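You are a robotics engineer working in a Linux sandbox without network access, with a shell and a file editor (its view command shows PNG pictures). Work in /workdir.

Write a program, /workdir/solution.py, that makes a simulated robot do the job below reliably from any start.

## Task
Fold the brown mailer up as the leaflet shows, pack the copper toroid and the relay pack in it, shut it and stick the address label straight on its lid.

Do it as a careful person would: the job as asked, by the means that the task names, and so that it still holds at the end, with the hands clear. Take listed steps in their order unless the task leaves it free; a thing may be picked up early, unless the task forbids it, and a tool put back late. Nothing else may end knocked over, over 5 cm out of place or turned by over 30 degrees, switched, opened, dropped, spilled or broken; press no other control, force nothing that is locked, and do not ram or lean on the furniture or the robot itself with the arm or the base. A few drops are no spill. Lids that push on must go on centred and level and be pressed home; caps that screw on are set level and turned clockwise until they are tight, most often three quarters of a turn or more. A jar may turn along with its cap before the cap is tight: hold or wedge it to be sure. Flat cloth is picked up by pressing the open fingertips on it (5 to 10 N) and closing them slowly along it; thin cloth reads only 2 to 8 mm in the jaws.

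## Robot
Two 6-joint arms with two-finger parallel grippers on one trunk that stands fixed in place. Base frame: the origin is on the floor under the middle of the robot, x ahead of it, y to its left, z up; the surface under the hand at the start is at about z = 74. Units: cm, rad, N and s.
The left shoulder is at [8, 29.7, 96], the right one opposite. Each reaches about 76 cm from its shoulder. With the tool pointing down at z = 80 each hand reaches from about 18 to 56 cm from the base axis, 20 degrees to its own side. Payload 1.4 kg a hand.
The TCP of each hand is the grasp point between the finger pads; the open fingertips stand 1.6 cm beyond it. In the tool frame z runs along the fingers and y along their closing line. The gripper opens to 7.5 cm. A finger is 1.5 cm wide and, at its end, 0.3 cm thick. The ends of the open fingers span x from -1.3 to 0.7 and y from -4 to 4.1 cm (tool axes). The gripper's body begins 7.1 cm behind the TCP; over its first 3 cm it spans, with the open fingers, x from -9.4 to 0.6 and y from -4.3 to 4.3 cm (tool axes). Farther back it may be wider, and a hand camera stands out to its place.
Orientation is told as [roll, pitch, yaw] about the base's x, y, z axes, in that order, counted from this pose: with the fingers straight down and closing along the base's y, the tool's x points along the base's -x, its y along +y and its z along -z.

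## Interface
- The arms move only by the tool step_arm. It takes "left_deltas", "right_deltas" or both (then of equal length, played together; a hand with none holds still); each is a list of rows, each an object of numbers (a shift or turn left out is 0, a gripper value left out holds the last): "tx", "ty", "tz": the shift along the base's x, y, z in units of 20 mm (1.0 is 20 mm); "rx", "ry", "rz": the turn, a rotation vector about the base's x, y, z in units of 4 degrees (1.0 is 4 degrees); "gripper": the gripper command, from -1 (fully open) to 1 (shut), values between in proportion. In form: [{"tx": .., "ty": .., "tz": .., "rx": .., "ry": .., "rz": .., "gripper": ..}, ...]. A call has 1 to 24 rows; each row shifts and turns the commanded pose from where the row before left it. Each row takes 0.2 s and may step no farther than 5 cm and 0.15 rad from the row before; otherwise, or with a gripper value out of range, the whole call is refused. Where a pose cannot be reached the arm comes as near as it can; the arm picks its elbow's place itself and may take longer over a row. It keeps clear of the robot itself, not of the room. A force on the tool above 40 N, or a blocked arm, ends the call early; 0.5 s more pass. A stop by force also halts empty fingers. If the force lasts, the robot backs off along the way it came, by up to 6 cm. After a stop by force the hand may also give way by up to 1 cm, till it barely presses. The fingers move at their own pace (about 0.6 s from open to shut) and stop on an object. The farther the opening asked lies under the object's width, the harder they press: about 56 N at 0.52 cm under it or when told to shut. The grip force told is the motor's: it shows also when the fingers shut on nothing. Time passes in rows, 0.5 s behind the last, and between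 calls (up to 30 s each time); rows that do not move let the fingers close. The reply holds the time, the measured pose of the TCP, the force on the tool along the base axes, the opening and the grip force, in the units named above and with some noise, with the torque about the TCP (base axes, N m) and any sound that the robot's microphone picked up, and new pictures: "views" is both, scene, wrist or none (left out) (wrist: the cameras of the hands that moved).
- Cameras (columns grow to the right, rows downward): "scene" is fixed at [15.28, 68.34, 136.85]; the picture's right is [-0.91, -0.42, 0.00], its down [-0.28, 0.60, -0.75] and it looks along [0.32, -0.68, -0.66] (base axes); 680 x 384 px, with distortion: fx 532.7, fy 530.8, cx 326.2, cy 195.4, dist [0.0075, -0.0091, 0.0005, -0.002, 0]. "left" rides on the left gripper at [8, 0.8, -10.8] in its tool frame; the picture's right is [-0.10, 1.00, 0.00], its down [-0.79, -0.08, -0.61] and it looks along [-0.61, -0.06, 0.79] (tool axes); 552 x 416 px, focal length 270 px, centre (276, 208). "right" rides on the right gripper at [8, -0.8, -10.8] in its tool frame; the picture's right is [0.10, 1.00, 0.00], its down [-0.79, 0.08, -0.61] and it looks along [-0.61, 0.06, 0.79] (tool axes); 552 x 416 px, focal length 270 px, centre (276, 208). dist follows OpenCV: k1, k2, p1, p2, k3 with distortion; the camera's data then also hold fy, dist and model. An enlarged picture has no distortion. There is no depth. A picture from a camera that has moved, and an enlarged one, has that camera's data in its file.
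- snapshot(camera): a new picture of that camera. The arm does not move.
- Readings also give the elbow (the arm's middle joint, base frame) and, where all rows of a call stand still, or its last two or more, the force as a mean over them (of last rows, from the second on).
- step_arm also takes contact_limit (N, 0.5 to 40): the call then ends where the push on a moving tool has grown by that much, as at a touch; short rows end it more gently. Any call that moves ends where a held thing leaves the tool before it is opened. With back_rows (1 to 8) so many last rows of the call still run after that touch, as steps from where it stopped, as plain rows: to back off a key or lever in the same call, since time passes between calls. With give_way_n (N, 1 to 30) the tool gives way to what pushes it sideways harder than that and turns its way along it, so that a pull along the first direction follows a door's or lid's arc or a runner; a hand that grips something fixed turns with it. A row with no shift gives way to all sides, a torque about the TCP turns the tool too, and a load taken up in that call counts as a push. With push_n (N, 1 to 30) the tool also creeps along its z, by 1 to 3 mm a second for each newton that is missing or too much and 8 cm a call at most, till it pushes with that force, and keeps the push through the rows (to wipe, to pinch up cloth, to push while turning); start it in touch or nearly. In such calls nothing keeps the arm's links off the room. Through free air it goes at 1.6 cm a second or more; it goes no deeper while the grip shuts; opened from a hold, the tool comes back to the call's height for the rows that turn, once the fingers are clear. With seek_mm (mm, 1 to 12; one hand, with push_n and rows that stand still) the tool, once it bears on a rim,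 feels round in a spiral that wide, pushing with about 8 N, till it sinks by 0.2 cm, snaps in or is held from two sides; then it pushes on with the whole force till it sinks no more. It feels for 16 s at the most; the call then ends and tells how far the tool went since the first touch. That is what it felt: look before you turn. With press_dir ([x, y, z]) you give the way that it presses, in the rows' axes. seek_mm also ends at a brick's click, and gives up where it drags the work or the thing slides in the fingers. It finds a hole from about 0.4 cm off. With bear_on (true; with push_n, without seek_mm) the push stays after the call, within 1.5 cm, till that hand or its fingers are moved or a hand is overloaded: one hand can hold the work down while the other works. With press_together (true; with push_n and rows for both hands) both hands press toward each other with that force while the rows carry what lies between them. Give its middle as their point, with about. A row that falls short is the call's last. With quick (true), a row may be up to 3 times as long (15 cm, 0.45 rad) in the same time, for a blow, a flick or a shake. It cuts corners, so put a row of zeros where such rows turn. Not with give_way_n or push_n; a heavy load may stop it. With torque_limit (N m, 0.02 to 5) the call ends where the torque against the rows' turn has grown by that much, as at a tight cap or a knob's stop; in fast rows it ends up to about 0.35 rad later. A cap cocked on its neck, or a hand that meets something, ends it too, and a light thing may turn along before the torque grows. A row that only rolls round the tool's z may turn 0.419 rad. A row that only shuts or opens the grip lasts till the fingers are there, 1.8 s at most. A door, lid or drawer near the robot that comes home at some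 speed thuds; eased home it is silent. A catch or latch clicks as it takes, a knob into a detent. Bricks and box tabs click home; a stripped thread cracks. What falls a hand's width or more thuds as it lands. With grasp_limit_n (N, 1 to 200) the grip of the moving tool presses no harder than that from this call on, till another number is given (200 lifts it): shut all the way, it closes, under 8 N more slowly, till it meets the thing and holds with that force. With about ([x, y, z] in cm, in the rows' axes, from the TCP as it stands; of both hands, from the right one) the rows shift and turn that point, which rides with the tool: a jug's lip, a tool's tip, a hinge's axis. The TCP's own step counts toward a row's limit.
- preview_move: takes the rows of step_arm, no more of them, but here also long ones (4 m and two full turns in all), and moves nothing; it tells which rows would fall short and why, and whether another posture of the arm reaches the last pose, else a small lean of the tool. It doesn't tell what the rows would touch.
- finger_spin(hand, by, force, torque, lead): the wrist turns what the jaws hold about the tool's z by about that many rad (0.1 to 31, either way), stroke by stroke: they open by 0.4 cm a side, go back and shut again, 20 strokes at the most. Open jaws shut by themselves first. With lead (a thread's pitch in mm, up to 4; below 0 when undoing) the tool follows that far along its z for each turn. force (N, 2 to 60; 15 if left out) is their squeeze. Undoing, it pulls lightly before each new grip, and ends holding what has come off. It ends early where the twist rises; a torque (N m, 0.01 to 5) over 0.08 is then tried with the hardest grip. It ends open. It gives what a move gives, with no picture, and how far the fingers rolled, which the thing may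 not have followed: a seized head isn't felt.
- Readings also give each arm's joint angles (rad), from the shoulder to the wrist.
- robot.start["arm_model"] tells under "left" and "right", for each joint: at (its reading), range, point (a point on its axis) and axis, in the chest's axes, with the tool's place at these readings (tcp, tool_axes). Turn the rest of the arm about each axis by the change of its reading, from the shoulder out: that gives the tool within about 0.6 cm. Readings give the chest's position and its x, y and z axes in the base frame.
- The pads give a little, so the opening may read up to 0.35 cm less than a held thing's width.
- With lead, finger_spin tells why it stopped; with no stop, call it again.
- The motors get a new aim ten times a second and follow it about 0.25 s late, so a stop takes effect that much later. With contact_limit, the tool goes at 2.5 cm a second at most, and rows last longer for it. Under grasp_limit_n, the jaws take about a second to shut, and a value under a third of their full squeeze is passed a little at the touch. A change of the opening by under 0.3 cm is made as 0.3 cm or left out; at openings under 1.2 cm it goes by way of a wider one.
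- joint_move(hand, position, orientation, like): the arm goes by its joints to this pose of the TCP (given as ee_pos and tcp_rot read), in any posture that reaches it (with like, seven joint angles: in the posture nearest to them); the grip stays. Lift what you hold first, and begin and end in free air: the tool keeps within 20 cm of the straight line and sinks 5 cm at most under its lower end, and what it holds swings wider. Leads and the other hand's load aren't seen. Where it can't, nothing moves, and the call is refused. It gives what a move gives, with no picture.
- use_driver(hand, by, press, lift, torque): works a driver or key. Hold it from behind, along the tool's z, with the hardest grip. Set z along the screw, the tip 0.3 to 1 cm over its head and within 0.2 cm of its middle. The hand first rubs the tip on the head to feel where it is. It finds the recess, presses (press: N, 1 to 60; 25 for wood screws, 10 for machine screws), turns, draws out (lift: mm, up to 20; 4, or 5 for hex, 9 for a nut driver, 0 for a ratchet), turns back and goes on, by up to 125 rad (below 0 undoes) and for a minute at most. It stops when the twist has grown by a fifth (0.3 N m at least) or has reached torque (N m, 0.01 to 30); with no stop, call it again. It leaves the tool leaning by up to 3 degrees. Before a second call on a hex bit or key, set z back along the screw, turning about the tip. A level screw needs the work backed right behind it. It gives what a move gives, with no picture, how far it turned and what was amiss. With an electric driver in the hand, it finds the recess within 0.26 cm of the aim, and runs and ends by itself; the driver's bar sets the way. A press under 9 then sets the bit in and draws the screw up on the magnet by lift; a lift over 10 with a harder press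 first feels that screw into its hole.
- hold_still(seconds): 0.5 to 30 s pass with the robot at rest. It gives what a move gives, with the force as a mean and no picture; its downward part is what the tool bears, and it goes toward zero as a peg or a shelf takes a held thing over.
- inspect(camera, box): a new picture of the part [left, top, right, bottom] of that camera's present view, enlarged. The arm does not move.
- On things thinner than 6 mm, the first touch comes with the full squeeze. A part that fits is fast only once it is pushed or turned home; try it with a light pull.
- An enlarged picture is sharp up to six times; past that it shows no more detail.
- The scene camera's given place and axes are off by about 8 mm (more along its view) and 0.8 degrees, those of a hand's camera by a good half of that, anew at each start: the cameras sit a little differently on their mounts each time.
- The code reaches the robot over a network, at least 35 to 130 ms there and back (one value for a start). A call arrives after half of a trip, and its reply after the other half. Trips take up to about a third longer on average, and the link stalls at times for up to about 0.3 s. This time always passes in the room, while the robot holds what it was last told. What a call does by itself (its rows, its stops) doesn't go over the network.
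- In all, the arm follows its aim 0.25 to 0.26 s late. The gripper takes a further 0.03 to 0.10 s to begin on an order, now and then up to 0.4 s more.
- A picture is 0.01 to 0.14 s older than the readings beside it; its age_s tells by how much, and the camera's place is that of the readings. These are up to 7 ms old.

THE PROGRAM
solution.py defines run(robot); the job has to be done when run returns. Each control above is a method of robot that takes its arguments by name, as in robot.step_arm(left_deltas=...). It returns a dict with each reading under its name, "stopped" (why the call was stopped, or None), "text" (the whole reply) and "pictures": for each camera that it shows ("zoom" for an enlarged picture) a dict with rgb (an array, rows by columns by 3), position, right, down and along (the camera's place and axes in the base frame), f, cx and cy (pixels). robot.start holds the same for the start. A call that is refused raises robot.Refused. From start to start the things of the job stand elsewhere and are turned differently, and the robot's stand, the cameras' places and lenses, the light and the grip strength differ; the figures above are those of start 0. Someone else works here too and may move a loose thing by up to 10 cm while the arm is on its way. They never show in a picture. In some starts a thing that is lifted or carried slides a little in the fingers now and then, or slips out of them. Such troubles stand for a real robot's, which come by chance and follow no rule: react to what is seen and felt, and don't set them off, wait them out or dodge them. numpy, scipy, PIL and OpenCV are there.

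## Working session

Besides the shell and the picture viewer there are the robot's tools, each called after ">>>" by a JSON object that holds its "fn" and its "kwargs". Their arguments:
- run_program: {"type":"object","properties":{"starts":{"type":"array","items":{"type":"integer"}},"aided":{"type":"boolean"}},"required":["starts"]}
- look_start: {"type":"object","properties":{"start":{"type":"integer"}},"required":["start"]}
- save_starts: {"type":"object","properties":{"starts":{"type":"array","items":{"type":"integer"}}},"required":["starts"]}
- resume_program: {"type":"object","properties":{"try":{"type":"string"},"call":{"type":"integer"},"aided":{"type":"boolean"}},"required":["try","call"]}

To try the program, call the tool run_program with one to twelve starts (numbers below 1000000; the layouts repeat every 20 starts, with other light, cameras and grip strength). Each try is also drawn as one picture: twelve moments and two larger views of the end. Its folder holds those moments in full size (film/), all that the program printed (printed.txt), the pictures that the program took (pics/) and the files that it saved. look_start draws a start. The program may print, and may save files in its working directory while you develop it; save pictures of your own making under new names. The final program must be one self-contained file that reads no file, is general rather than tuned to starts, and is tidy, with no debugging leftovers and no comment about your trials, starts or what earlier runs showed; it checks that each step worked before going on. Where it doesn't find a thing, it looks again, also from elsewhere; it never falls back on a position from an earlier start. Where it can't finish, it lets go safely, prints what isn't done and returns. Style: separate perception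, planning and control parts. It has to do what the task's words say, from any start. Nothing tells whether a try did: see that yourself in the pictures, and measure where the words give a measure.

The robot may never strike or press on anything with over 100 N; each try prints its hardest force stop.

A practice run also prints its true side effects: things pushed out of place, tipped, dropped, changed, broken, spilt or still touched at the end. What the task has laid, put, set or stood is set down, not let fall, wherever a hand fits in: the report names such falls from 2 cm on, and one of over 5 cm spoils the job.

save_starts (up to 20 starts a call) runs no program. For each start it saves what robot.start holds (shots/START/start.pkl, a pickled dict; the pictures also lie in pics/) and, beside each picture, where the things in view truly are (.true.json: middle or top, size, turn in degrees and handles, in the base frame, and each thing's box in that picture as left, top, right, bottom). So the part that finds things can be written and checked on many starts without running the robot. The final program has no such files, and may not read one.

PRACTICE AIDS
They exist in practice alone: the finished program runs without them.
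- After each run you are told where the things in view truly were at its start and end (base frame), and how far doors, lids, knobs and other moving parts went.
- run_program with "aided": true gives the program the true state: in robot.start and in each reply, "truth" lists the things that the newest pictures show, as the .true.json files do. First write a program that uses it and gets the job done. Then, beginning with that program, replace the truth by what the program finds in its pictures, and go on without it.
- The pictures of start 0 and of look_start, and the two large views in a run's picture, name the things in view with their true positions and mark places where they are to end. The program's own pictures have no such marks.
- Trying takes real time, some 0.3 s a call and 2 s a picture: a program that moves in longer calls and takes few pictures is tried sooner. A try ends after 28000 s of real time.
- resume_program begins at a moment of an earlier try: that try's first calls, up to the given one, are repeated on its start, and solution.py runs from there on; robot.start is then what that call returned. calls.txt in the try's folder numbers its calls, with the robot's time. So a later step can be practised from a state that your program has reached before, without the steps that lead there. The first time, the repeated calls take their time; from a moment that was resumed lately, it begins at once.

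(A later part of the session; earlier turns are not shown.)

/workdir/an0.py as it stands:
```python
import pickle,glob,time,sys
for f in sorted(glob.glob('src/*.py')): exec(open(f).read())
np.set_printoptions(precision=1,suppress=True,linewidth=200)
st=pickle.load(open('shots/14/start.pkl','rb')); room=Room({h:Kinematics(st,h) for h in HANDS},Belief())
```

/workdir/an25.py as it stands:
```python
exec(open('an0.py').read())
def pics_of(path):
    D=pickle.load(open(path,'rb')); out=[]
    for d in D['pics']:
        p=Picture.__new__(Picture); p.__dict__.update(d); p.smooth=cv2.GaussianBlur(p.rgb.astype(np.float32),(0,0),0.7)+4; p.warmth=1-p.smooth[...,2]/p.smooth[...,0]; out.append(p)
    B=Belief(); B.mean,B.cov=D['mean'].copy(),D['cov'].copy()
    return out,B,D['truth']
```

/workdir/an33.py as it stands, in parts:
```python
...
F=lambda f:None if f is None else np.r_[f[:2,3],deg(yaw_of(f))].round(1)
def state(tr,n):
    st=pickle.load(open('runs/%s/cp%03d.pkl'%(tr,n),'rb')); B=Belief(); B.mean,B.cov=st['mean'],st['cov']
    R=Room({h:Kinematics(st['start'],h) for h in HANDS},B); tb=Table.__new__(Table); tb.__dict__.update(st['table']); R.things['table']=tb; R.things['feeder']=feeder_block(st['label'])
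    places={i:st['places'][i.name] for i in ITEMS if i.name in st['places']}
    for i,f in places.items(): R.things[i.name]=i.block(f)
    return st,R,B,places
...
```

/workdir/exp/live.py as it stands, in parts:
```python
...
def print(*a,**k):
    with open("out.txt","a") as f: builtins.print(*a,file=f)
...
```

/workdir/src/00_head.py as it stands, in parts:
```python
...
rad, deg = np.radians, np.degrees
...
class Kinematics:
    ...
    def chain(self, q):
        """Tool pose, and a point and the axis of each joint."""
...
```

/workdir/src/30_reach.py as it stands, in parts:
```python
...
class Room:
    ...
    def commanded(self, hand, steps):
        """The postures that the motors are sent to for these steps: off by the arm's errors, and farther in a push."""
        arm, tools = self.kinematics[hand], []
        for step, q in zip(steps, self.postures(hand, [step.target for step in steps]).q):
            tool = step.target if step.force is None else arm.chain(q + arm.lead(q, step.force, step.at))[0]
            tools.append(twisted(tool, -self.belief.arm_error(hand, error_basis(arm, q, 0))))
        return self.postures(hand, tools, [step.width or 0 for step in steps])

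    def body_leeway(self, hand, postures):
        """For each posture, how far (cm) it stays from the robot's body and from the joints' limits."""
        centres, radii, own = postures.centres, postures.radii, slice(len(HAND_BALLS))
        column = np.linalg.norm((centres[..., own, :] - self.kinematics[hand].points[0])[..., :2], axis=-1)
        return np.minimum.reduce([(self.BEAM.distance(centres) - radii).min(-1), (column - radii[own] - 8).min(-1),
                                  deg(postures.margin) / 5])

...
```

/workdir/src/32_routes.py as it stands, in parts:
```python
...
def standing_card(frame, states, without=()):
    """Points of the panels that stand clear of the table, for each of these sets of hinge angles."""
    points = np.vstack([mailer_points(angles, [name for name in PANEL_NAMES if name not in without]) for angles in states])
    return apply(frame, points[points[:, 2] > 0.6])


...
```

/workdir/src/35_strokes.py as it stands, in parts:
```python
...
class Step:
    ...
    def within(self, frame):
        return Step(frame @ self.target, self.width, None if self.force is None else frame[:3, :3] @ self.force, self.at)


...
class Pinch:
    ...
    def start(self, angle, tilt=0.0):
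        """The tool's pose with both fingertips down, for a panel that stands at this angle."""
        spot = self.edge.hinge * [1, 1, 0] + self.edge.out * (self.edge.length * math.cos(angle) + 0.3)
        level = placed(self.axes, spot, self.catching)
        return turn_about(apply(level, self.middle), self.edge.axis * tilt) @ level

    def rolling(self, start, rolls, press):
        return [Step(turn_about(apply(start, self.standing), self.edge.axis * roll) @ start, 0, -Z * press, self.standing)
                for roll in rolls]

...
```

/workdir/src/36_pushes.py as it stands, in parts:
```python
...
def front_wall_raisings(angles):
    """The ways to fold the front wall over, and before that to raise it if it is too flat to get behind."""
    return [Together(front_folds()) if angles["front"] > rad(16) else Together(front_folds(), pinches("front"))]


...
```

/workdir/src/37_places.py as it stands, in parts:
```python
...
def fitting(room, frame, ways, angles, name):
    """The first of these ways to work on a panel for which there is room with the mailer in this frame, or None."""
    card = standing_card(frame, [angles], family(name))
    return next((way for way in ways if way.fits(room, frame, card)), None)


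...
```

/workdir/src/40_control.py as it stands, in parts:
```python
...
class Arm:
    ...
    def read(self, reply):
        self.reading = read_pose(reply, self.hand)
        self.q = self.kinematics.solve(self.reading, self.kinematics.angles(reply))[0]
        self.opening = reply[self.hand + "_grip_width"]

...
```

```bash
cd /workdir; cat exp/g1.py; cat src/10_mailer.py; cat src/38_things.py
```

```text
START=int(os.getcwd().split('start')[-1])
def run(robot):
    spy=Spy(robot); job=Job(spy); rig,w,b=job.rig,job.watcher,job.bench; D=[]
    def truth():
        rig.picture(hand); t=spy.fresh.get('front wall'); return t['now'] if t else np.nan
    def tips(plan,frame): return [b.tip(hand,frame,p) for p in (plan.standing,plan.catching)]
    try:
        w.find_mounts(); w.survey(); w.calibrate()
        card=standing_card(job.belief.box,[job.belief.angles],('front',))
        plans=[next((p for p in pinches('front',[h]) if p.fits(job.room,job.belief.box,card)),None) for h in HANDS]
        plans=[p for p in plans if p]; print('plans',[(p.hand,deg(p.roll),p.middle) for p in plans])
        trials=[(t,13,2) for t in (-1.5,-.7,0,.7,1.5,2.2)]+[(0,g,p) for g,p in ((8,2),(20,2),(13,1),(13,4))]
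        for plan in plans:
          hand=plan.hand; arm=rig.arms[hand]
          for k,(tilt,grip,pace) in enumerate([(None,0,0)]+trials):
            try:
                rig.travel({hand:OPEN},**{hand:job.belief.box@raised(plan.start(0),3.5),OTHER[hand]:rest_pose(OTHER[hand])})
                w.look(hand); frame=job.belief.box
                if tilt is None:
                    z=[]
                    for t,at in ((2.5,plan.standing),(-2.5,plan.catching),(2.5,plan.standing),(-2.5,plan.catching)):
                        start=raised(plan.start(0,rad(t)),.16); rig.go(speed=1,**{hand:frame@raised(start,.7)}); rig.settle(hand)
                        b.play(frame,**{hand:touch_down(start,18,at)}); z.append([p[2] for p in tips(plan,frame)]+[rig.reply[hand+'_wrist_force'][2]]); b.let_go(hand,1.5)
                    z=np.array(z); print(hand,'level err deg',deg((z[::2,0]-CARD-z[1::2,1])/7.5),z.round(2).tolist()); continue
                start=plan.start(0,rad(tilt)); rig.go(speed=1,**{hand:frame@raised(start,.7)}); rig.settle(hand,within=.1)
                press=b.stand_on(plan,frame,start,plan.middle)
                step=Step(start,6.0,-Z*press,plan.middle)
                b.play(frame,**{hand:[Step(start,OPEN,-Z*press,plan.middle)]*2}); s0,c0=tips(plan,frame)
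                b.play(frame,dict(grasp_limit_n=grip),**{hand:[step]*5}); s1,c1=tips(plan,frame); w1=arm.opening; g=rig.reply[hand+'_finger_force']
                path=plan.rolling(start,rad(np.arange(pace,8.1,pace)),press+2)
                b.play(frame,dict(grasp_limit_n=grip),**{hand:path}); s2,c2=tips(plan,frame); w2=arm.opening; a=truth()
                rig.robot.hold_still(seconds=2); a2=truth()
                T=lambda s,c:deg((c[2]-s[2]+CARD)/7.5)
                print('%s t%4.1f g%2d p%d | read %.1f %.1f %.1f z %.2f | w %.2f %.2f gf %.0f | front %.1f %.1f'%(hand[0],tilt,grip,pace,T(s0,c0),T(s1,c1),T(s2,c2),(s0[2]+c0[2])/2,w1,w2,g,a,a2))
                b.open_pinch(hand,frame,path[-1])
            except Trouble as t: print(hand,tilt,grip,pace,'trouble',t); b.back_off()
    except Exception: print('CRASH',traceback.format_exc()[-1500:])
Watcher.look=(lambda old:lambda s,*h:(fit_mailer(s.belief,s.pictures(*h)),None)[1])(None)
# ---------------------------------------------------------------- the mailer's shape
# Its frame: origin under the middle of the base, x to the right, y to the back, z up.

CARD = 0.15
HALF_LENGTH, HALF_WIDTH, HEIGHT = 8.83, 4.55, 5.62
SIDES = {"left": -1, "right": 1}


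def _mirrored(half):
    return half + [(-u, v) for u, v in reversed(half)]


def _panels():
    """name: (parent, point on the hinge, hinge axis, outline when flat)."""
    notch = [(1.1 * math.cos(a), -10.2 + 1.1 * math.sin(a)) for a in rad([0, 25, 50, 77])]
    tuck = [(5.07 + 2.2 * math.cos(a), 21.82 + 2.2 * math.sin(a)) for a in rad([0, 22.5, 45, 67.5, 90])]
    panels = {
        "base": (None, (0, 0), X, _mirrored([(8.83, -4.55), (8.83, 4.55)])),
        "front": ("base", (0, -4.55), -X, _mirrored(notch[::-1] + [(8.6, -10.2), (8.6, -4.55)])),
        "back": ("base", (0, 4.55), X, _mirrored([(8.6, 4.55), (8.6, 10.17)])),
        "lid": ("back", (0, 10.17), X, _mirrored([(7.8, 10.17), (7.8, 18.98)])),
        "tuck": ("lid", (0, 18.88), X, _mirrored([(7.27, 18.88)] + tuck)),
    }
    ear = [(8.5, 4.9), (12.25, 4.9), (12.66, 5.3), (12.66, 8.39), (10.2, 9.85), (8.5, 9.97)]
    wing = [(7.7, 10.45), (8.6, 10.6), (9.6, 11.08), (10.64, 11.92), (11.6, 13.0), (12.44, 14.2), (12.44, 16.62),
            (7.7, 18.42)]
    for side, s in SIDES.items():
        def add(name, parent, outline, hinge):
            points = [(s * u, v) for u, v in outline]
            panels[side + " " + name] = (parent, (s * hinge, 0), -s * Y, points[::s])
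        add("outer", "base", [(8.83, -4.72), (14.52, -4.72), (14.52, 4.72), (8.83, 4.72)], 8.83)
        add("top", side + " outer", [(14.44, -4.3), (15.11, -4.3), (15.11, 4.3), (14.44, 4.3)], 14.44)
        add("inner", side + " top", [(15.11, -4.28), (20.58, -4.02), (20.58, 4.02), (15.11, 4.28)], 15.11)
        add("back ear", "back", ear, 8.5)
        add("front ear", "front", [(u, -v) for u, v in reversed(ear)], 8.5)
        add("wing", "lid", wing, 7.7)
    return {name: (parent, vec(*hinge, CARD / 2), axis, np.array([(u, v, CARD / 2) for u, v in outline]))
            for name, (parent, hinge, axis, outline) in panels.items()}


PANELS = _panels()
PANEL_NAMES = list(PANELS)
HINGES = PANEL_NAMES[1:]


def tilted(angle):
    """The mailer's pose when it is tilted about its back edge."""
    return turn_about(HALF_WIDTH * Y, -angle * X)


def panel_poses(angles):
    """For each panel, the transform from the flat blank to its place at these hinge angles and this tilt."""
    poses = {"base": tilted(angles.get("tilt", 0.0))}
    for name in HINGES:
        parent, point, axis, _ = PANELS[name]
        angle = angles.get(name, 0.0)
        poses[name] = poses[parent] @ turn_about(point, axis * angle) if angle else poses[parent]
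    return poses


def family(name):
    """A panel and all that hang on it."""
    return [name] + [member for child in HINGES if PANELS[child][0] == name for member in family(child)]


def _scatter(outline, spacing=0.8):
    edge = [a + (b - a) * share for a, b in zip(outline, np.roll(outline, -1, 0))
            for share in np.arange(0, 1, spacing / np.linalg.norm(b - a))]
    low, high = outline.min(0), outline.max(0)
    grid = np.array([(u, v, low[2]) for u in np.arange(low[0], high[0], spacing) for v in np.arange(low[1], high[1], spacing)])
    return np.vstack([edge, grid[inside_polygon(outline, grid)]])


PANEL_POINTS = {name: _scatter(panel[3]) for name, panel in PANELS.items()}


def mailer_points(angles, names=PANEL_NAMES):
    """Points all over the named panels at these hinge angles."""
    poses = panel_poses(angles)
    return np.vstack([apply(poses[name], PANEL_POINTS[name]) for name in names])


def lies_flat(spot, angles):
    """Whether this spot of the blank still lies on the table."""
    poses, point = panel_poses(angles), vec(*spot, CARD / 2)[None]
    return any(inside_polygon(PANELS[name][3], point)[0] and apply(poses[name], point)[0, 2] < 0.6 for name in PANELS)


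def slope(angles, name):
    """How far a panel has turned from the table."""
    return 0.0 if name == "base" else angles[name] + slope(angles, PANELS[name][0])
# ---------------------------------------------------------------- planning: moving the items and the label

FINGERTIP = vec(0, 0, TIP)


def glide(room, hand, start, end):
    """Tool poses up to the last of two, with the fingertips on a straight line and the wrist turning within its range."""
    (first, last), tips = room.postures(hand, [start, end]).q, [apply(tool, FINGERTIP) for tool in (start, end)]
    count = math.ceil(max(np.linalg.norm(tips[1] - tips[0]) / 1.8, np.abs(last - first).max() / 0.08, 1))
    return [placed(room.kinematics[hand].chain(first + share * (last - first))[0][:3, :3], tips[0] + share * (tips[1] - tips[0]),
                   FINGERTIP) for share in np.arange(1, count) / count] + [end]


class Transfer:
    """Takes an item by its sides and sets it down elsewhere. In its frames x points to the camera's side."""

    LOW, HIGH = 2.6, 7.8  # heights at which it passes over the other item, and over the mailer's walls
    PLAY = 0.6  # by which the fingers open to let go

    def __init__(self, hand, item, frame, turn, lean):
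        self.hand, self.item, self.turn = hand, item, level(0, 0, rad(turn), 0)
        self.width = 2 * item.half[int(turn % 180 == 0)]
        axes = aimed(Z + X * math.tan(rad(lean)), X)
        centred = placed(axes, np.zeros(3), (-0.15, 0, TIP - 0.6))
        self.grip = raised(centred, 0.2 - apply(centred, tip_corner(axes, -Z))[2])
        self.aim(frame)

    def aim(self, frame):
        self.taking = frame @ self.turn @ self.grip
        self.approach = self.taking @ pose(-7.5 * Z)

    def taken(self, tool):
        """Allows for where along the item the fingers have really shut."""
        along = self.grip[:3, :3] @ inv(self.taking)[:3, :3] @ (tool - self.taking)[:3, 3] * X
        self.grip = pose(along) @ self.grip

    def can_take(self, room, card):
        return room.allows(self.hand, [Step(tool, OPEN) for tool in (self.approach, blend(self.approach, self.taking, 0.5), self.taking)], card)

    def above(self, height):
        return self.target @ pose(height * Z) @ self.grip

    def can_bring(self, room, card, target, gate=None):
        """Whether it can be set down in a frame, passing high over a gate if one is given; plans the way."""
        self.target, self.height = target, self.LOW if gate is None else self.HIGH
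        stroke = [Step(self.above(0) @ pose(-Z * back), self.width + self.PLAY) for back in (0, self.height + 1)]
        if not room.allows(self.hand, stroke, card):
            return False
        corners = [raised(self.taking, self.LOW), self.above(self.height)]
        if gate is not None:
            over = pose(gate - target[:3, 3]) @ self.above(0)
            corners[1:1] = [raised(over, self.LOW), raised(over, self.height)]
        self.way = corners[:1] + [tool for a, b in zip(corners, corners[1:]) for tool in glide(room, self.hand, a, b)]
        hull = np.vstack([apply(tool @ inv(self.turn @ self.grip), self.item.hull) for tool in self.way])
        if min(thing.distance(hull).min() for thing in room.things.values()) < 0.4 or (len(card) and cKDTree(card).query(hull)[0].min() < 0.8):
            return False
        return room.allows(self.hand, [Step(tool, self.width) for tool in self.way[::2] + [self.above(self.height / 2)]], card)

    @property
    def result(self):
        """The item's pose afterwards."""
        frame = self.target @ inv(self.turn)
        return level(*frame[:2, 3], 0 if self.item.round else yaw_of(frame))


def takings(room, item, frame, card, leans, turns=()):
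    """The ways to take an item that there is room for, the preferred ones first."""
    for hand in HANDS:
        toward = room.kinematics[hand].points[0] - frame[:3, 3]
        facing = lambda turn: abs(wrap(yaw_of(frame) + rad(turn) - math.atan2(toward[1], toward[0])))
        for group in ([range(0, 360, 30)] if item.round else [(0, 180), turns]):
            for lean in leans:
                ways = (Transfer(hand, item, frame, turn, lean) for turn in sorted(group, key=facing)[:5])
                yield from (way for way in ways if way.can_take(room, card))


PACKED_AT = {RELAY: -2.8, TOROID: 3.8}


def plan_packing(room, item, frame, box, angles):
    """A transfer of an item into the open mailer, or None. The hand leans away from the lid; lid and walls may give a little."""
    card = standing_card(box, [{**angles, "front": rad(83), "back": rad(85), "lid": min(angles["lid"], 0) - rad(3)}])
    room, lean = room.without(item.name), rad(12)
    for way in takings(room, item, frame, card, (14, 24, 33)):
        side = SIDES[way.hand]
        target = box @ pose((PACKED_AT[item], 1.0, CARD + way.width / 2 * math.sin(lean)), rot(X * lean) @ rot(Z * math.pi * (side < 0)))
        if way.can_bring(room, card, target, apply(box, vec(16.5 * side, -1.5, CARD))):
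            return way
    return None


def parking_spots(room, near, kept_clear):
    """Free spots on the left of the table that lie apart from some points, the better ones first."""
    spots = np.array([(x, y, TABLE_Z) for x in np.arange(max(room.things["table"].edge + 6, 26), 53, 3) for y in np.arange(24, 47, 2.75)])
    spots = spots[np.min([thing.distance(spots) for thing in room.things.values()], 0) > 6.5]
    apart = cKDTree(kept_clear).query(spots)[0]
    cost = -3 * np.minimum(apart, 12) + 0.1 * np.linalg.norm(spots - near, axis=1) + 0.3 * np.linalg.norm(spots[:, :2] - [36, 36], axis=1)
    return spots[np.argsort(cost)]


def plan_parking(room, item, frame, kept_clear):
    """A transfer of an item to a spot that is out of the way and easy to reach, or None."""
    room, card = room.without(item.name), np.zeros((0, 3))
    spots = parking_spots(room, frame[:3, 3], kept_clear)[:8]
    for way in itertools.islice(takings(room, item, frame, card, (8, 20, 32, 42, 52), (90, 270)), 12):
        for spot in spots:
            for bearing in (180, 150, 210, 120, 240) if way.width < 5 else (110, 250, 90, 270):
                if way.can_bring(room, card, level(*spot[:2], rad(bearing))):
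                    return way
    return None


def plan_layout(room, box, places):
    """The best frame for folding the flat blank, the points that it covers there and on its way, and the items that
    have to be moved first."""
    bare, flat = room.without(*(item.name for item in places)), dict.fromkeys(HINGES, 0.0)
    walled = {**flat, **{name: rad(88) for name in HINGES if name in ("front", "back") or name.endswith("ear")}}
    rolled = {**walled, **{name: rad(90) for side in SIDES for name in family(side + " outer")}}
    home = best_frame(bare, BEST_PLACE, walled, lambda frame: fitting(bare, frame, both_rolls(walled), walled, "left outer"))
    home = BEST_PLACE if home is None else home
    first = best_frame(bare, home, flat, lambda frame: fitting(bare, frame, front_wall_raisings(flat), flat, "front"))
    path = plan_slide(bare, box, home if first is None else first, flat)
    worked, passed = (np.vstack([apply(frame, BLANK[::3]) for frame in frames]) for frames in ([home, path[-1]], path))
    apart = lambda place, points: np.linalg.norm(points - place[:3, 3], axis=1).min()
    return home, np.vstack([worked, passed]), [item for item, place in places.items() if apart(place, worked) < 8
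                                               or apart(place, passed) < 5.5 or plan_packing(room, item, place, home, rolled) is None]


LABEL_PLACE = pose((1.2, 0.15, HEIGHT + CARD))  # on the shut lid


class Peel:
    """Takes the label by its free edge. Poses are in the label's frame."""

    OPENING, HOVER = 2.6, 2.8

    def __init__(self, hand, camera, slant, pitch):
        self.hand, self.axes = hand, rot(X * rad(-pitch)) @ rot(Z * rad(slant)) @ aimed(-Y, camera * X)
        self.grip = self.tool(0, -1.75, 0)
        self.approach = self.grip @ pose(-3.2 * Z)
        self.viewing = raised(self.grip @ pose(-6.5 * Z), 1.5)
        self.camera, self.laying = camera, self.tool(0, -1.75, 0.2, 3)
        self.lifting = [self.tool(0, -1.75 - back, up) for back, up in ((0.2, 0.6), (0.6, 1.4), (1.3, 2.4), (3, 3.4), (5, 4))]
        self.leaving = [self.tool(0, -1.75 - back, 0.55 + 0.3 * back, 3) for back in np.arange(0, 4.1, 0.3)] + [self.tool(0, -7, 4, 3)]

    def tool(self, along, inward, up, dip=0):
        return placed(rot(X * rad(-dip)) @ self.axes, vec(along, inward, up), FINGERTIP)

    def loosening(self, way):
        """Poses that pull the label sideways until its glue lets go."""
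        return [self.tool(way * self.camera * along, -1.75, 0.2) for along in (0.3, 0.6, 0.9, 1.2, 1.5, 1.8, 2.1, 2.4, 2.4)]

    def can_take(self, room, label):
        tools = [self.viewing, self.approach, self.grip, self.loosening(1)[-1], self.loosening(-1)[-1], self.lifting[-1]]
        return room.allows(self.hand, [Step(label @ tool, self.OPENING) for tool in tools], None)

    def can_lay(self, room, box, angles):
        """Whether both hands have room at the lid; chooses the pose of the one that presses the label on."""
        stroke = [Step(LABEL_PLACE @ tool, 1.0) for tool in (raised(self.grip, 3), self.grip, self.leaving[0], self.leaving[-1])]
        if not room.allows(self.hand, [step.within(box) for step in stroke], None):
            return False
        holder = OTHER[self.hand]
        spot = apply(LABEL_PLACE, vec(2.3 * SIDES[holder], 1.2, 0))[:2]
        self.hold = choose_hold(room, holder, box, lid_presses(holder, box, spot, 13), stroke, [angles])
        return self.hold is not None


def peels():
    return [Peel("right", camera, slant, pitch) for pitch in (25, 35, 45) for slant in (0, 22, -22, 45, -45) for camera in (1, -1)]
```

```bash
cd /workdir; cat o.sh; cat an33.py; W=200 ./o.sh 128_start51 | head -40; grep -n "reach" runs/128_start51/printed.txt | head -5; ls runs/128_start51 | head -50
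```

```text
#!/bin/bash
# usage: o.sh try [from-pattern]
f=runs/$1/out.txt
if [ -n "$2" ]; then sed -n "/$2/,\$p" $f; else cat $f; fi | sed -E 's/ (lt|li|rt|ri)=[0-9]+\/[0-9]+(!!)?//g' | cut -c1-${W:-170}
exec(open('an25.py').read())
np.set_printoptions(precision=2,suppress=True,linewidth=200)
F=lambda f:None if f is None else np.r_[f[:2,3],deg(yaw_of(f))].round(1)
def state(tr,n):
    st=pickle.load(open('runs/%s/cp%03d.pkl'%(tr,n),'rb')); B=Belief(); B.mean,B.cov=st['mean'],st['cov']
    R=Room({h:Kinematics(st['start'],h) for h in HANDS},B); tb=Table.__new__(Table); tb.__dict__.update(st['table']); R.things['table']=tb; R.things['feeder']=feeder_block(st['label'])
    places={i:st['places'][i.name] for i in ITEMS if i.name in st['places']}
    for i,f in places.items(): R.things[i.name]=i.block(f)
    return st,R,B,places
if 0:
  for tr,n in (('119_start25',51),('119_start34',50),('119_start37',42)):
    st,R,B,places=state(tr,n)
    for h in HANDS:
        a=st['arms'][h]; print(tr,h,'mount',a['mount'][:3,3]-a['nominal_mount'][:3,3],B.mean[B.part[h]][:22])
  survey[22] box [ 20.9  -0.1 -94.8] err [-0.7 -0.3 -0.8] 
   edge 17.5 label [ 43.5 -40.  -52. ] [('relay pack', array([43.3, 32.1, 73.4])), ('copper toroid', array([52.5, 14. ,  0. ]))]
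TASK calibration call 22 t 18 real 27 cpu 6
  look[24] box [ 20.9   0.  -94.7] err [-0.7 -0.2 -0.7] 
  look[26] box [ 20.8   0.  -94.7] err [-0.8 -0.2 -0.7] 
  look[28] box [ 20.8  -0.  -94.7] err [-0.8 -0.2 -0.7] 
  look[30] box [ 20.9  -0.1 -94.7] err [-0.7 -0.3 -0.7] 
  look[32] box [ 20.9  -0.1 -94.7] err [-0.7 -0.3 -0.7] 
  look[34] box [ 20.9  -0.1 -94.7] err [-0.7 -0.3 -0.7] 
  look[36] box [ 20.4  -0.3 -95.2] err [-1.2 -0.5 -1.2] 
  look[38] box [ 20.3  -0.4 -95.5] err [-1.3 -0.6 -1.5] 
  look[40] box [ 20.2  -0.4 -95.6] err [-1.4 -0.6 -1.6] 
  look[42] box [ 20.2  -0.3 -95.6] err [-1.4 -0.5 -1.6] 
  look[44] box [ 20.3  -0.3 -95.6] err [-1.3 -0.5 -1.6] 
  look[46] box [ 20.2  -0.3 -95.6] err [-1.4 -0.5 -1.6] 
  obs[50] box [ 20.2  -0.3 -95.6] err [-1.4 -0.5 -1.6] 
TASK clearing call 50 t 65 real 76 cpu 11
  item copper toroid True [51.8 13.4  0. ] [52.8, 14.5, 74.8] -104.0
     taken[59] l tip [-16.7  30.1   0.5] w 4.37 f [-4.6, 2.4, 1.8]  
     set down[66] l tip [-39.4  11.3   0.6] w 4.37 f [-1.4, -0.6, 7.1]  
  obs[72] box [ 20.2  -0.3 -95.5] err [-1.4 -0.5 -1.5] 
TASK clearing call 72 t 102 real 121 cpu 15
  obs[76] box [ 20.3  -0.3 -95.5] err [-1.3 -0.5 -1.5] 
TASK front call 76 t 108 real 145 cpu 20
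  move [ 20.3  -0.3 -95.5] -> [ 33.   3. -92.]
  look[79] box [ 20.2  -0.3 -95.5] err [-1.4 -0.5 -1.5] 
     slid[81] l tip [-4.1 19.3  0.1] w 7.40 f [-11.2, 2.3, 18.0] at [ 32.6   2.6 -93.4] to [ 33.   3. -92.] 
     slid[82] l tip [-4.5 19.7  0.1] w 7.44 f [-11.5, -0.3, 17.8] at [ 33.1   2.8 -93. ] to [ 33.   3. -92.] 
  obs[87] box [ 32.7   3.1 -96.5] err [-1.2 -0.8 -1.5] 
  look[89] box [ 32.7   3.1 -96.5] err [-1.2 -0.8 -1.5] 
     catch[96] l tip [-3.4 -7.   0.1] w 7.18 f [2.2, 0.2, 22.7] misses 0 
   [97] left hand out of reach, approached as far as the arm can: row 1 (row 1: the arm would meet the robot's body; s
front: a move fell short
     trouble:  ['fold_front', 'pinch', 'play', 'play', 'send']
   [99] left hand out of reach, approached as far as the arm can: row 2 (row 2: the arm would meet the robot's body; s
  obs[104] box [ 32.5   3.2 -96.3] err [-1.2 -0.7 -1.3] 
TASK front call 104 t 147 real 203 cpu 27
  look[106] box [ 32.5   3.2 -96.3] err [-1.2 -0.7 -1.3] 
     catch[111] l tip [-3.2 -6.9  0.1] w 7.10 f [-0.7, 2.3, 24.2] misses 0 
   [112] left hand out of reach, approached as far as the arm can: row 1 (row 1: the arm would meet the robot's body; s
calls.txt
cp022.pkl
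cp050.pkl
cp072.pkl
cp076.pkl
cp104.pkl
cp119.pkl
cp134.pkl
cp150.pkl
cp167.pkl
cp181.pkl
cp198.pkl
cp215.pkl
film
film.png
k022_survey.pkl
k024_look.pkl
k026_look.pkl
k028_look.pkl
k030_look.pkl
k032_look.pkl
k034_look.pkl
k036_look.pkl
k038_look.pkl
k040_look.pkl
k042_look.pkl
k044_look.pkl
k046_look.pkl
k050_obs.pkl
k053_item.pkl
k072_obs.pkl
k076_obs.pkl
k079_look.pkl
k087_obs.pkl
k089_look.pkl
k104_obs.pkl
k106_look.pkl
k119_obs.pkl
k121_look.pkl
k134_obs.pkl
k136_look.pkl
k150_obs.pkl
k152_look.pkl
k167_obs.pkl
k169_look.pkl
k181_obs.pkl
k183_look.pkl
k198_obs.pkl
k200_look.pkl
k215_obs.pkl
```

```bash
cd /workdir; sed -n 1,179p src/00_head.py
```

```text
"""Folds a roll-end mailer, packs it, shuts it and labels it. Units: cm, rad, N, s."""
import collections
import contextlib
import functools
import itertools
import math
import re

import cv2
import numpy as np
from scipy.optimize import least_squares
from scipy.sparse import csr_matrix
from scipy.sparse.csgraph import dijkstra
from scipy.spatial import cKDTree
from scipy.spatial.transform import Rotation

# ---------------------------------------------------------------- geometry

X, Y, Z = np.eye(3)
TOOL_DOWN = np.diag([-1.0, 1.0, -1.0])
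TABLE_Z = 74.0
TIP = 1.6  # the fingertips stand this far beyond the TCP
HANDS = ("left", "right")
OTHER = {"left": "right", "right": "left"}
rad, deg = np.radians, np.degrees


class Trouble(Exception):
    """A step did not work out."""


def vec(*values):
    return np.array(values, float)


def unit(v):
    v = np.asarray(v, float)
    return v / np.linalg.norm(v)


def rot(rotvec):
    """Rotation matrix of a rotation vector."""
    return cv2.Rodrigues(np.asarray(rotvec, float))[0]


def rotvec(matrix):
    return Rotation.from_matrix(matrix).as_rotvec()


def pose(position=(0, 0, 0), rotation=np.eye(3)):
    """Homogeneous transform."""
    t = np.eye(4)
    t[:3, :3] = rotation
    t[:3, 3] = position
    return t


def inv(t):
    return pose(-t[:3, :3].T @ t[:3, 3], t[:3, :3].T)


def apply(t, points):
    return np.asarray(points, float) @ t[:3, :3].T + t[:3, 3]


def turn_about(point, turn):
    """Transform that turns by a rotation vector about a point."""
    r = rot(turn)
    return pose(point - r @ point, r)


def blend(a, b, share):
    """The pose that lies a share of the way from a to b."""
    turn = rotvec(b[:3, :3] @ a[:3, :3].T)
    return pose(a[:3, 3] + share * (b[:3, 3] - a[:3, 3]), rot(share * turn) @ a[:3, :3])


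def gap(a, b):
    """Distance and angle between two poses."""
    return np.linalg.norm(a[:3, 3] - b[:3, 3]), np.linalg.norm(rotvec(a[:3, :3] @ b[:3, :3].T))


def wrap(angle):
    return (angle + math.pi) % (2 * math.pi) - math.pi


def inside_polygon(polygon, points):
    a, b = polygon[:, :2], np.roll(polygon[:, :2], -1, 0)
    x, y = points[:, :1], points[:, 1:2]
    crossing = (b[:, 0] - a[:, 0]) * (y - a[:, 1]) / (b[:, 1] - a[:, 1] + 1e-12) + a[:, 0]
    return np.sum(((a[:, 1] > y) != (b[:, 1] > y)) & (x < crossing), 1) % 2 == 1


def aimed(up, camera):
    """Tool axes with the wrist toward `up` from the fingertips and the camera's side toward `camera`."""
    along = -unit(up)
    side = unit(camera - along * (camera @ along))
    return np.c_[side, np.cross(along, side), along]


def placed(axes, point, own):
    """The tool pose with these axes that puts a point of the tool frame on a given point."""
    return pose(point - axes @ np.asarray(own, float), axes)


def heading(angle):
    return vec(math.cos(angle), math.sin(angle), 0)


def level(x, y, yaw, height=TABLE_Z):
    return pose((x, y, height), rot(Z * yaw))


def yaw_of(frame):
    return math.atan2(frame[1, 0], frame[0, 0])


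def read_pose(reply, hand):
    angles = Rotation.from_euler("xyz", reply[hand + "_tcp_rot"])
    return pose(reply[hand + "_ee_pos"], angles.as_matrix() @ TOOL_DOWN)


class Kinematics:
    """Forward and inverse kinematics of one arm, in the base frame."""

    JOINTS = [0, 1, 3, 4, 5, 6]
    STIFFNESS = vec(80, 80, 80, 10, 10, 10) * 100  # N cm / rad
    FLEX = 0.14  # share of a joint's give that its reading does not show
    LONGEST_LEAD = 9.5  # with its command farther off, an arm counts as blocked

    def __init__(self, start, hand):
        model = start["arm_model"][hand]
        chest = pose(start["chest position"], np.array(start["chest axes"]).T)
        pick = lambda key: np.array(model[key], float)[self.JOINTS]
        self.hand = hand
        self.rest = pick("at")
        self.limits = pick("range")
        self.points = apply(chest, pick("point"))
        self.axes = np.array([unit(chest[:3, :3] @ a) for a in pick("axis")])
        tool = Rotation.from_matrix(np.array(model["tool_axes"]).T).as_matrix()
        self.tool = chest @ pose(model["tcp"], tool)

    def angles(self, reply):
        return np.array(reply[self.hand + "_joint angles"])[self.JOINTS]

    def chain(self, q):
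        """Tool pose, and a point and the axis of each joint."""
        t, points, axes = np.eye(4), [], []
        for point, axis, turn in zip(self.points, self.axes, q - self.rest):
            points.append(apply(t, point))
            axes.append(t[:3, :3] @ axis)
            t = t @ turn_about(point, axis * turn)
        return t @ self.tool, np.array(points), np.array(axes)

    def jacobian(self, q):
        tool, points, axes = self.chain(q)
        return tool, np.vstack([np.cross(axes, tool[:3, 3] - points).T, axes.T])

    def solve(self, target, seed, steps=30):
        """Joint angles nearest to the target within the limits, and the miss in cm."""
        q = np.array(seed, float)
        weight = vec(1, 1, 1, 15, 15, 15)
        for _ in range(steps):
            tool, jac = self.jacobian(q)
            miss = weight * np.r_[target[:3, 3] - tool[:3, 3], rotvec(target[:3, :3] @ tool[:3, :3].T)]
            if np.linalg.norm(miss) < 0.01:
                break
            jac = jac * weight[:, None]
            step = np.linalg.solve(jac.T @ jac + 0.5 * np.eye(6), jac.T @ miss)
            step *= min(1.0, 0.5 / np.abs(step).max())
            q = np.clip(q + step, *self.limits.T)
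        return q, np.linalg.norm(miss)

    def lead(self, q, force, at=(0, 0, TIP)):
        """How far the soft joints' commands must lie beyond q for the fingertips to push with a force."""
        tool, points, axes = self.chain(q)
        levers = np.cross(axes, apply(tool, at) - points)
        lead = levers @ force / self.STIFFNESS * (1 + self.FLEX)
        return lead * min(1.0, self.LONGEST_LEAD / (np.linalg.norm(lead @ levers) + 1e-9))
```

```bash
cd /workdir; sed -n 94,100p runs/128_start51/calls.txt | cut -c1-400; sed -n '/^9[3-9] /p' runs/128_start51/log.txt; W=200 ./o.sh 128_start43 | grep -n -B6 -A2 "out of reach" | head -50; ls exp | tr '\n' ' '; cat an25.py | head -20
```

```text
94 137.2 s step_arm
95 139.3 s step_arm
96 141.1 s step_arm
97 142.0 s step_arm
98 142.1 s inspect
99 143.2 s step_arm
100 144.1 s joint_move
93 136.2 l2 [27.29, 6.73, 76.43] w7.51 f[-1.3, 4.9, 1.1] | [38.47, -29.08, 94.42] w0.00 f[-7.5, -0.9, -2.8]
94 137.2 l2 [27.29, 6.72, 76.43] w7.51 f[-2.2, 5.9, 1.0] | [38.48, -29.08, 94.43] w0.00 f[-5.8, -0.3, -2.7]
95 139.3 l7 [27.21, 6.38, 75.83] w7.47 f[2.4, 0.4, 20.0] | [38.5, -29.09, 94.44] w0.00 f[-5.4, -1.0, -3.2]
96 141.1 l6 [27.1, 6.41, 75.77] w7.18 f[2.2, 0.2, 22.7] | [38.53, -29.11, 94.44] w0.00 f[-5.8, -0.4, -2.9]
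97 142.0 l9 [27.2, 6.48, 75.78] w7.18 f[-1.7, 2.5, 20.6] | [38.54, -29.11, 94.45] w0.00 f[-6.4, -0.2, -1.7]
99 143.2 l7 [26.85, 6.49, 76.25] w7.40 f[8.4, -2.0, 12.8] | [38.54, -29.11, 94.45] w0.00 f[-5.9, -0.2, -1.9]
198-  obs[517] box [ 37.2 -17.9 -93. ] err [0.7 0.9 1. ]
199-  item relay pack True [34.2  7.8 77.2] [34.1, 7.3, 74.8] 79.0
200-  item relay pack True [34.3  7.8 78.4] [34.1, 7.3, 74.8] 79.0
201-     taken[532] l tip [-25.3  -4.3   0.6] w 4.14 f [-3.1, 2.6, 2.1]  
202-  look[534] box [ 37.2 -17.9 -93. ] err [0.7 0.9 1. ]
203-     set down[541] l tip [-2.2  0.9  1.4] w 4.14 f [-5.3, 6.4, 2.5]  
204:relay pack: a place is out of reach
205-     trouble: front=89 back=89 ['pack', '<lambda>', '_', 'contents', 'visit', 'travel']
206-  obs[548] box [ 36.6 -17.1 -93.4] err [0.7 0.8 0.6]
base.py dev.py e1.py e10.py e11.py e12.py e13.py e14.py e15.py e16.py e17.py e18.py e19.py e2.py e20.py e21.py e22.py e23.py e24.py e25.py e26.py e27.py e28.py e29.py e3.py e30.py e31.py e32.py e33.py e34.py e35.py e36.py e37.py e38.py e39.py e4.py e40.py e41.py e42.py e43.py e44.py e45.py e46.py e47.py e48.py e49.py e5.py e50.py e51.py e52.py e53.py e54.py e55.py e56.py e57.py e58.py e59.py e6.py e60.py e61.py e62.py e63.py e64.py e65.py e66.py e7.py e8.py e9.py f1.py f2.py g1.py live.py p1.py p2.py r1.py skills.py wp.py exec(open('an0.py').read())
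def pics_of(path):
    D=pickle.load(open(path,'rb')); out=[]
    for d in D['pics']:
        p=Picture.__new__(Picture); p.__dict__.update(d); p.smooth=cv2.GaussianBlur(p.rgb.astype(np.float32),(0,0),0.7)+4; p.warmth=1-p.smooth[...,2]/p.smooth[...,0]; out.append(p)
    B=Belief(); B.mean,B.cov=D['mean'].copy(),D['cov'].copy()
    return out,B,D['truth']
```

```bash
cd /workdir; W=220 ./o.sh 128_start43 | grep -n -i "body\|TASK\|move" | head -50; cat an0.py; W=200 ./o.sh 128_start51 | grep "reach" | head; grep -n "body" runs/128_start43/printed.txt | head -3
```

```text
3:TASK calibration call 16 t 14 real 27 cpu 6
16:TASK clearing call 42 t 61 real 78 cpu 11
21:TASK clearing call 67 t 101 real 129 cpu 16
23:TASK front call 71 t 106 real 147 cpu 19
29:TASK front call 83 t 122 real 173 cpu 23
34:TASK front call 99 t 146 real 204 cpu 27
38:TASK front call 110 t 165 real 232 cpu 31
44:TASK back call 123 t 196 real 263 cpu 33
54:TASK back call 156 t 247 real 325 cpu 39
55:  move [ 35.6  -6.2 -99.4] -> [ 37.5   0.  -92. ]
65:TASK back call 187 t 303 real 388 cpu 45
73:TASK right back ear call 207 t 360 real 445 cpu 52
83:TASK left back ear call 232 t 400 real 486 cpu 54
93:TASK left front ear call 255 t 437 real 525 cpu 58
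101:TASK right front ear call 273 t 476 real 559 cpu 61
109:TASK uprighting call 290 t 513 real 597 cpu 63
116:TASK right roll call 309 t 553 real 635 cpu 67
138:TASK uprighting call 352 t 624 real 728 cpu 72
144:TASK right roll call 369 t 661 real 753 cpu 75
145:  move [ 35.6   0.1 -80. ] -> [ 37.5   0.  -92. ]
166:TASK left roll call 418 t 740 real 846 cpu 82
185:TASK relay pack call 453 t 798 real 922 cpu 85
195:TASK relay pack call 504 t 864 real 980 cpu 91
196:  move [ 35.3 -10.7 -52.5] -> [ 37.5 -18.  -92. ]
207:TASK relay pack call 548 t 925 real 1030 cpu 95
208:  move [ 36.6 -17.1 -93.4] -> [ 37.5   3.  -92. ]
211:  move [ 37.2   2.4 -93.9] -> [ 37.5   3.  -92. ]
215:relay pack: no room to move the relay pack
218:TASK relay pack call 605 t 999 real 1103 cpu 101
219:  move [ 37.1   2.8 -92.3] -> [ 37.5 -12.  -92. ]
223:relay pack: no room to move the relay pack
226:TASK relay pack call 638 t 1041 real 1143 cpu 105
import pickle,glob,time,sys
for f in sorted(glob.glob('src/*.py')): exec(open(f).read())
np.set_printoptions(precision=1,suppress=True,linewidth=200)
st=pickle.load(open('shots/14/start.pkl','rb')); room=Room({h:Kinematics(st,h) for h in HANDS},Belief())
   [97] left hand out of reach, approached as far as the arm can: row 1 (row 1: the arm would meet the robot's body; s
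   [99] left hand out of reach, approached as far as the arm can: row 2 (row 2: the arm would meet the robot's body; s
   [112] left hand out of reach, approached as far as the arm can: row 1 (row 1: the arm would meet the robot's body; s
   [114] left hand out of reach, approached as far as the arm can: row 2 (row 2: the arm would meet the robot's body; s
   [127] left hand out of reach, approached as far as the arm can: row 1 (row 1: the arm would meet the robot's body; s
   [129] left hand out of reach, approached as far as the arm can: row 2 (row 2: the arm would meet the robot's body; s
   [143] left hand out of reach, approached as far as the arm can: row 1 (row 1: the arm would meet the robot's body; s
   [145] left hand out of reach, approached as far as the arm can: row 2 (row 2: the arm would meet the robot's body; s
   [160] left hand out of reach, approached as far as the arm can: row 1 (row 1: the arm would meet the robot's body; s
   [162] left hand out of reach, approached as far as the arm can: row 2 (row 2: the arm would meet the robot's body; s
```

```bash
cd /workdir; cat > an40.py <<'E'
exec(open('an33.py').read())
st,R,B,places=state('128_start51',104)
card=standing_card(B.box,[B.angles],('front',))
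t=fitting(R,B.box,front_wall_raisings(B.angles),B.angles,'front'); p=t.chosen[1]
print(p.hand,deg(p.roll),p.middle,F(B.box))
steps=[s.within(B.box) for s in p.rolling(p.start(0,rad(-.7)),rad([0,4.5,9,20,33]),25)]
P=R.commanded(p.hand,steps); print(R.body_leeway(p.hand,P)); print(deg(P.q))
for s,q in zip(steps,P.q): 
    T=R.kinematics[p.hand].chain(q)[0]; print(T[:3,3],T[:3,2],T[:3,0])
print(P.centres[1][-16:]); print(st['start']['chest position'],st['start']['chest axes'])
print(deg(R.kinematics['left'].limits))
E
python3 an40.py; grep -n "preview_move" exp/*.py | head
```

```text
left 33.0 [0.  0.  1.6] [ 32.5   3.2 -96.3]
[1.09 2.38 3.75 7.26 7.61]
[[ 54.17  38.1  122.16  26.42  81.29 -45.87]
 [ 52.33  39.81 118.27  29.65  79.5  -48.36]
 [ 50.57  41.89 114.08  32.8   77.85 -50.93]
 [ 46.61  48.4  102.66  40.38  74.31 -57.51]
 [ 42.68  58.48  86.81  49.94  70.78 -65.66]]
[21.92  8.99 71.94] [-0.19  0.   -0.98] [ 0.16  0.99 -0.03]
[22.95  8.4  72.05] [-0.23 -0.01 -0.97] [ 0.17  0.98 -0.05]
[24.07  7.78 72.04] [-0.26 -0.02 -0.97] [ 0.17  0.98 -0.07]
[27.11  6.33 71.52] [-0.33 -0.05 -0.94] [ 0.2   0.97 -0.12]
[30.76  4.88 69.98] [-0.41 -0.07 -0.91] [ 0.23  0.96 -0.18]
[[ 25.94   4.18  88.46]
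 [ 25.83   9.96  83.4 ]
 [ 26.23  12.32  83.29]
 [ 26.64  14.68  83.18]
 [ 27.04  17.05  83.07]
 [ 18.    14.48 115.28]
 [ 19.35  12.72 112.19]
 [ 20.7   10.97 109.11]
 [ 22.06   9.21 106.02]
 [ 23.41   7.46 102.93]
 [ 24.77   5.7   99.85]
 [ 25.68   2.72  95.79]
 [ 27.42   4.07  95.79]
 [ 29.54  -0.47  93.11]
 [ 29.62  -0.58  90.37]
 [ 29.7   -0.68  87.63]]
[0.01, 0.0, 95.99] [[1.0, 0.0, 0.0], [0.0, 1.0, 0.0], [0.0, 0.0, 1.0]]
[[-148.  173.]
 [ -88.  118.]
 [   2.  175.]
 [ -88.   88.]
 [   2.  178.]
 [-118.  118.]]
exp/e17.py:22:            r=robot.preview_move(right_deltas=rows(R,ts)); tx=r['text']
exp/e19.py:13:        data.append(dict(ts=ts,text=robot.preview_move(right_deltas=rows(R,ts))['text']))
exp/e48.py:24:        try: text=robot.preview_move(**{h+'_deltas':rows(rig.arms[h],ts[h]) for h in HANDS})['text']
exp/e49.py:20:    print(robot.preview_move(left_deltas=rows(L,ts))['text'])
exp/e49.py:22:        print(shift,robot.preview_move(left_deltas=rows(L,ts),right_deltas=rows(R,[pose(shift)@R.command]*len(ts)))['text'])
exp/e8.py:5:    rig.robot.preview_move(right_deltas=[{'tx':.25}]*20)
exp/e8.py:6:    rig.robot.preview_move(right_deltas=[{'tx':-.25}]*20)
exp/e8.py:7:    rig.robot.preview_move(right_deltas=[{'ty':-.5}]*10+[{'tx':.5}]*14)
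```

```bash
cd /workdir; for s in 43 53 49; do echo == $s; W=150 ./o.sh 128_start$s "TASK front" | sed '/TASK back/,$d' | grep -v "look\[" | head -32; done; grep -n "def front_wall_raisings" -A22 src/36_pushes.py
```

```text
== 43
TASK front call 71 t 106 real 147 cpu 19
   [77] stopped in row 3 (right hand): the force on the tool passed its limit at 40 N (the readings are from after the
front: a hand was stopped
     trouble:  ['fold_front', 'pinch', 'catch_edge', 'play', 'play', 'send']
  obs[83] box [ 33.9  -6.5 -91.7] err [0.5 0.7 1.3] 
TASK front call 83 t 122 real 173 cpu 23
     catch[92] r tip [ 3.4 -6.7  0.1] w 7.13 f [-0.2, 0.9, 22.2] misses 0 
     rolled[93] r tip [ 3.  -5.9  1.8] w 6.14 f [-1.8, -2.0, 20.8]  front=14
  obs[99] box [ 33.6  -6.4 -91.9] err [0.5 0.7 1.1] front=14/14
TASK front call 99 t 146 real 204 cpu 27
     rolled[104] r tip [ 3.3 -6.1  1.7] w 5.47 f [-7.4, -3.9, 18.7]  front=50
  obs[110] box [ 35.8  -6.  -91.4] err [0.6 0.7 0.6] front=26/25
TASK front call 110 t 165 real 232 cpu 31
     at[113] l tip [-4.6 -7.5  4.1] w 0.00 f [-9.4, 5.3, -0.1] angle 60.0 lag [0.3 0.4 0.4] 
     at[114] l tip [-4.6 -4.5  4.7] w 0.00 f [-10.0, 6.0, 1.0] angle 96.0 lag [ 0.3 -0.   0.2] 
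     at[115] l tip [-4.6 -2.8  4.2] w 0.00 f [-9.3, 5.8, 3.9] angle 123.0 lag [ 0.3 -0.3  0.4] 
     at[116] l tip [-4.6 -1.6  3.4] w 0.00 f [-8.3, 6.7, 5.8] angle 143.0 lag [ 0.3 -0.1  0.5] 
  obs[123] box [ 35.7  -6.  -91.7] err [0.5 0.7 1.3] front=80/79
== 53
TASK front call 105 t 159 real 222 cpu 29
  move [ 28.1  -6.4 -87.6] -> [ 37.5   9.  -92. ]
     slid[110] l tip [-13.2  12.9   0.3] w 7.47 f [-1.2, -9.8, 18.2] at [ 37.    7.4 -91.7] to [ 37.5   9.  -92. ] 
     slid[111] l tip [-15.7  13.7   0.2] w 7.50 f [-1.9, -6.0, 15.1] at [ 37.6   9.9 -90.6] to [ 37.5   9.  -92. ] 
     slid[112] l tip [-15.7  13.8   0.2] w 7.50 f [-2.0, -2.2, 16.2] at [ 37.8   9.9 -90.5] to [ 37.5   9.  -92. ] 
  obs[118] box [ 37.    9.  -94.3] err [ 1.   0.  -0.3] 
     catch[127] l tip [-3.3 -7.   0.1] w 6.88 f [-0.3, 2.1, 23.3] misses 0 
     rolled[128] l tip [-3.1 -6.   1.6] w 5.43 f [-6.1, 2.0, 20.0]  front=12
  obs[134] box [ 36.9   9.  -94.3] err [ 1.   0.  -0.3] front=12/11
TASK front call 134 t 204 real 281 cpu 35
     rolled[139] l tip [-3.  -4.4  0.4] w 0.67 f [-0.1, 0.6, 16.6]  front=8
  obs[145] box [ 36.2   8.9 -94.7] err [1.  0.  0.3] front=8/8
TASK front call 145 t 223 real 310 cpu 39
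     rolled[150] l tip [-3.1 -6.   1.7] w 5.50 f [-5.1, 2.4, 20.2]  front=41
  obs[156] box [ 37.8   8.6 -95.4] err [ 1.   0.  -0.4] front=19/18
TASK front call 156 t 242 real 334 cpu 41
     at[159] l tip [-4.9 -7.7  3.7] w 0.00 f [-9.9, 2.4, 0.7] angle 60.0 lag [0.  0.2 0.1] 
     at[160] l tip [-5.  -6.3  4.5] w 0.00 f [-13.0, 2.8, 5.1] angle 96.0 lag [-0.1 -1.8  0.1] 
     at[161] l tip [-4.9 -1.4  4.2] w 0.00 f [-8.7, 3.4, 4.0] angle 123.0 lag [0.  1.2 0.4] 
     at[162] l tip [-4.8 -0.6  3.4] w 0.00 f [-8.9, 2.6, 8.2] angle 143.0 lag [0.1 0.9 0.6] 
  obs[169] box [ 38.1   8.4 -97.3] err [ 0.9 -0.1 -0.3] front=82/81
== 49
TASK front call 99 t 140 real 210 cpu 30
  move [ 25.9  -1.4 -97.4] -> [ 36. -15. -92.]
     slid[104] r tip [ 9.4 14.9  0.2] w 7.46 f [-8.6, 4.1, 19.0] at [ 35.9 -13.2 -90.7] to [ 36. -15. -92.] 
     slid[105] r tip [11.  15.5  0.2] w 7.50 f [-4.2, 5.9, 17.5] at [ 36.3 -14.8 -92.2] to [ 36. -15. -92.] 
  obs[110] box [ 35.7 -13.6 -96.8] err [-0.6 -0.4 -0.8] 
     catch[119] r tip [ 3.2 -6.9  0.1] w 6.82 f [0.8, -0.8, 24.1] misses 0 
     rolled[120] r tip [ 3.1 -5.4  1.1] w 4.23 f [-0.7, -1.1, 18.8]  
  obs[126] box [ 34.9 -13.3 -96.9] err [-0.5 -0.4 -0.9] 
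TASK front call 126 t 180 real 269 cpu 37
     catch[133] r tip [ 3.3 -7.1  0. ] w 6.77 f [0.7, -2.1, 24.5] misses 0 
     rolled[134] r tip [ 2.9 -5.2  0.6] w 2.11 f [0.4, -0.4, 16.6]  front=13
  obs[140] box [ 34.3 -13.1 -97.2] err [-0.6 -0.4 -1.2] front=13/13
TASK front call 140 t 203 real 298 cpu 40
   [145] stopped in row 3 (right hand): the force on the tool passed its limit at 40 N (the readings are from after the
front: a hand was stopped
     trouble: front=13 ['fold_front', 'pinch', 'play', 'play', 'send']
  obs[151] box [ 34.4 -13.1 -97.2] err [-0.6 -0.4 -1.2] front=13/13
TASK front call 151 t 219 real 326 cpu 44
   [156] stopped in row 4 (right hand): the force on the tool passed its limit at 40 N (the readings are from after the
front: a hand was stopped
     trouble: front=14 ['fold_front', 'pinch', 'play', 'play', 'send']
  obs[162] box [ 34.6 -13.1 -97.2] err [-0.5 -0.4 -1.2] front=14/14
TASK front call 162 t 235 real 352 cpu 48
   [167] stopped in row 3 (right hand): the force on the tool passed its limit at 40 N (the readings are from after the
front: a hand was stopped
     trouble: front=14 ['fold_front', 'pinch', 'play', 'play', 'send']
  obs[173] box [ 34.6 -13.2 -97.3] err [-0.6 -0.5 -1.3] front=14/14 ri=0/-2
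TASK front call 173 t 250 real 373 cpu 51
   [178] stopped in row 3 (right hand): the force on the tool passed its limit at 40 N (the readings are from after the
front: a hand was stopped
     trouble: front=14 ['fold_front', 'pinch', 'play', 'play', 'send']
  obs[184] box [ 34.7 -13.2 -97.4] err [-0.6 -0.5 -0.4] front=14/13 ri=0/-2
135:def front_wall_raisings(angles):
136-    """The ways to fold the front wall over, and before that to raise it if it is too flat to get behind."""
137-    return [Together(front_folds()) if angles["front"] > rad(16) else Together(front_folds(), pinches("front"))]
138-
139-
140-def back_wall_raisings(angles):
141-    """The ways to lift the flat back wall by an ear, so that the other hand gets under the tuck."""
142-    return [Together(back_wall_pushes(angles, 7, 85, [hand]), pinches("back", [OTHER[hand]])) for hand in HANDS]
143-
144-
145-def back_wall_uprightings(angles):
146-    """The ways to hold the back wall against its ears' stop, so that it stays nearly upright."""
147-    for push in back_wall_pushes(angles, deg(angles["back"]), 97):
148-        push.returns[0].angles["back"] = 84
149-        yield push
150-
151-
152-def wall_creases(angles):
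153-    """The ways to press the raised back wall as far over as it goes, so that it will stay upright."""
154-    for lean, back, u in ((52, -14, 0), (58, -14, 0), (52, -20, 2)):
155-        for hand, s in SIDES.items():
156-            stage = lambda wall, force, off=0.0: Stage({"back": wall, "lid": 3 * force}, (u * s, 13.2),
157-                                                       leaning(s * lean, np.interp(wall, [75, 105, 145], [back, 0, 8]), -Y), force, off)
```

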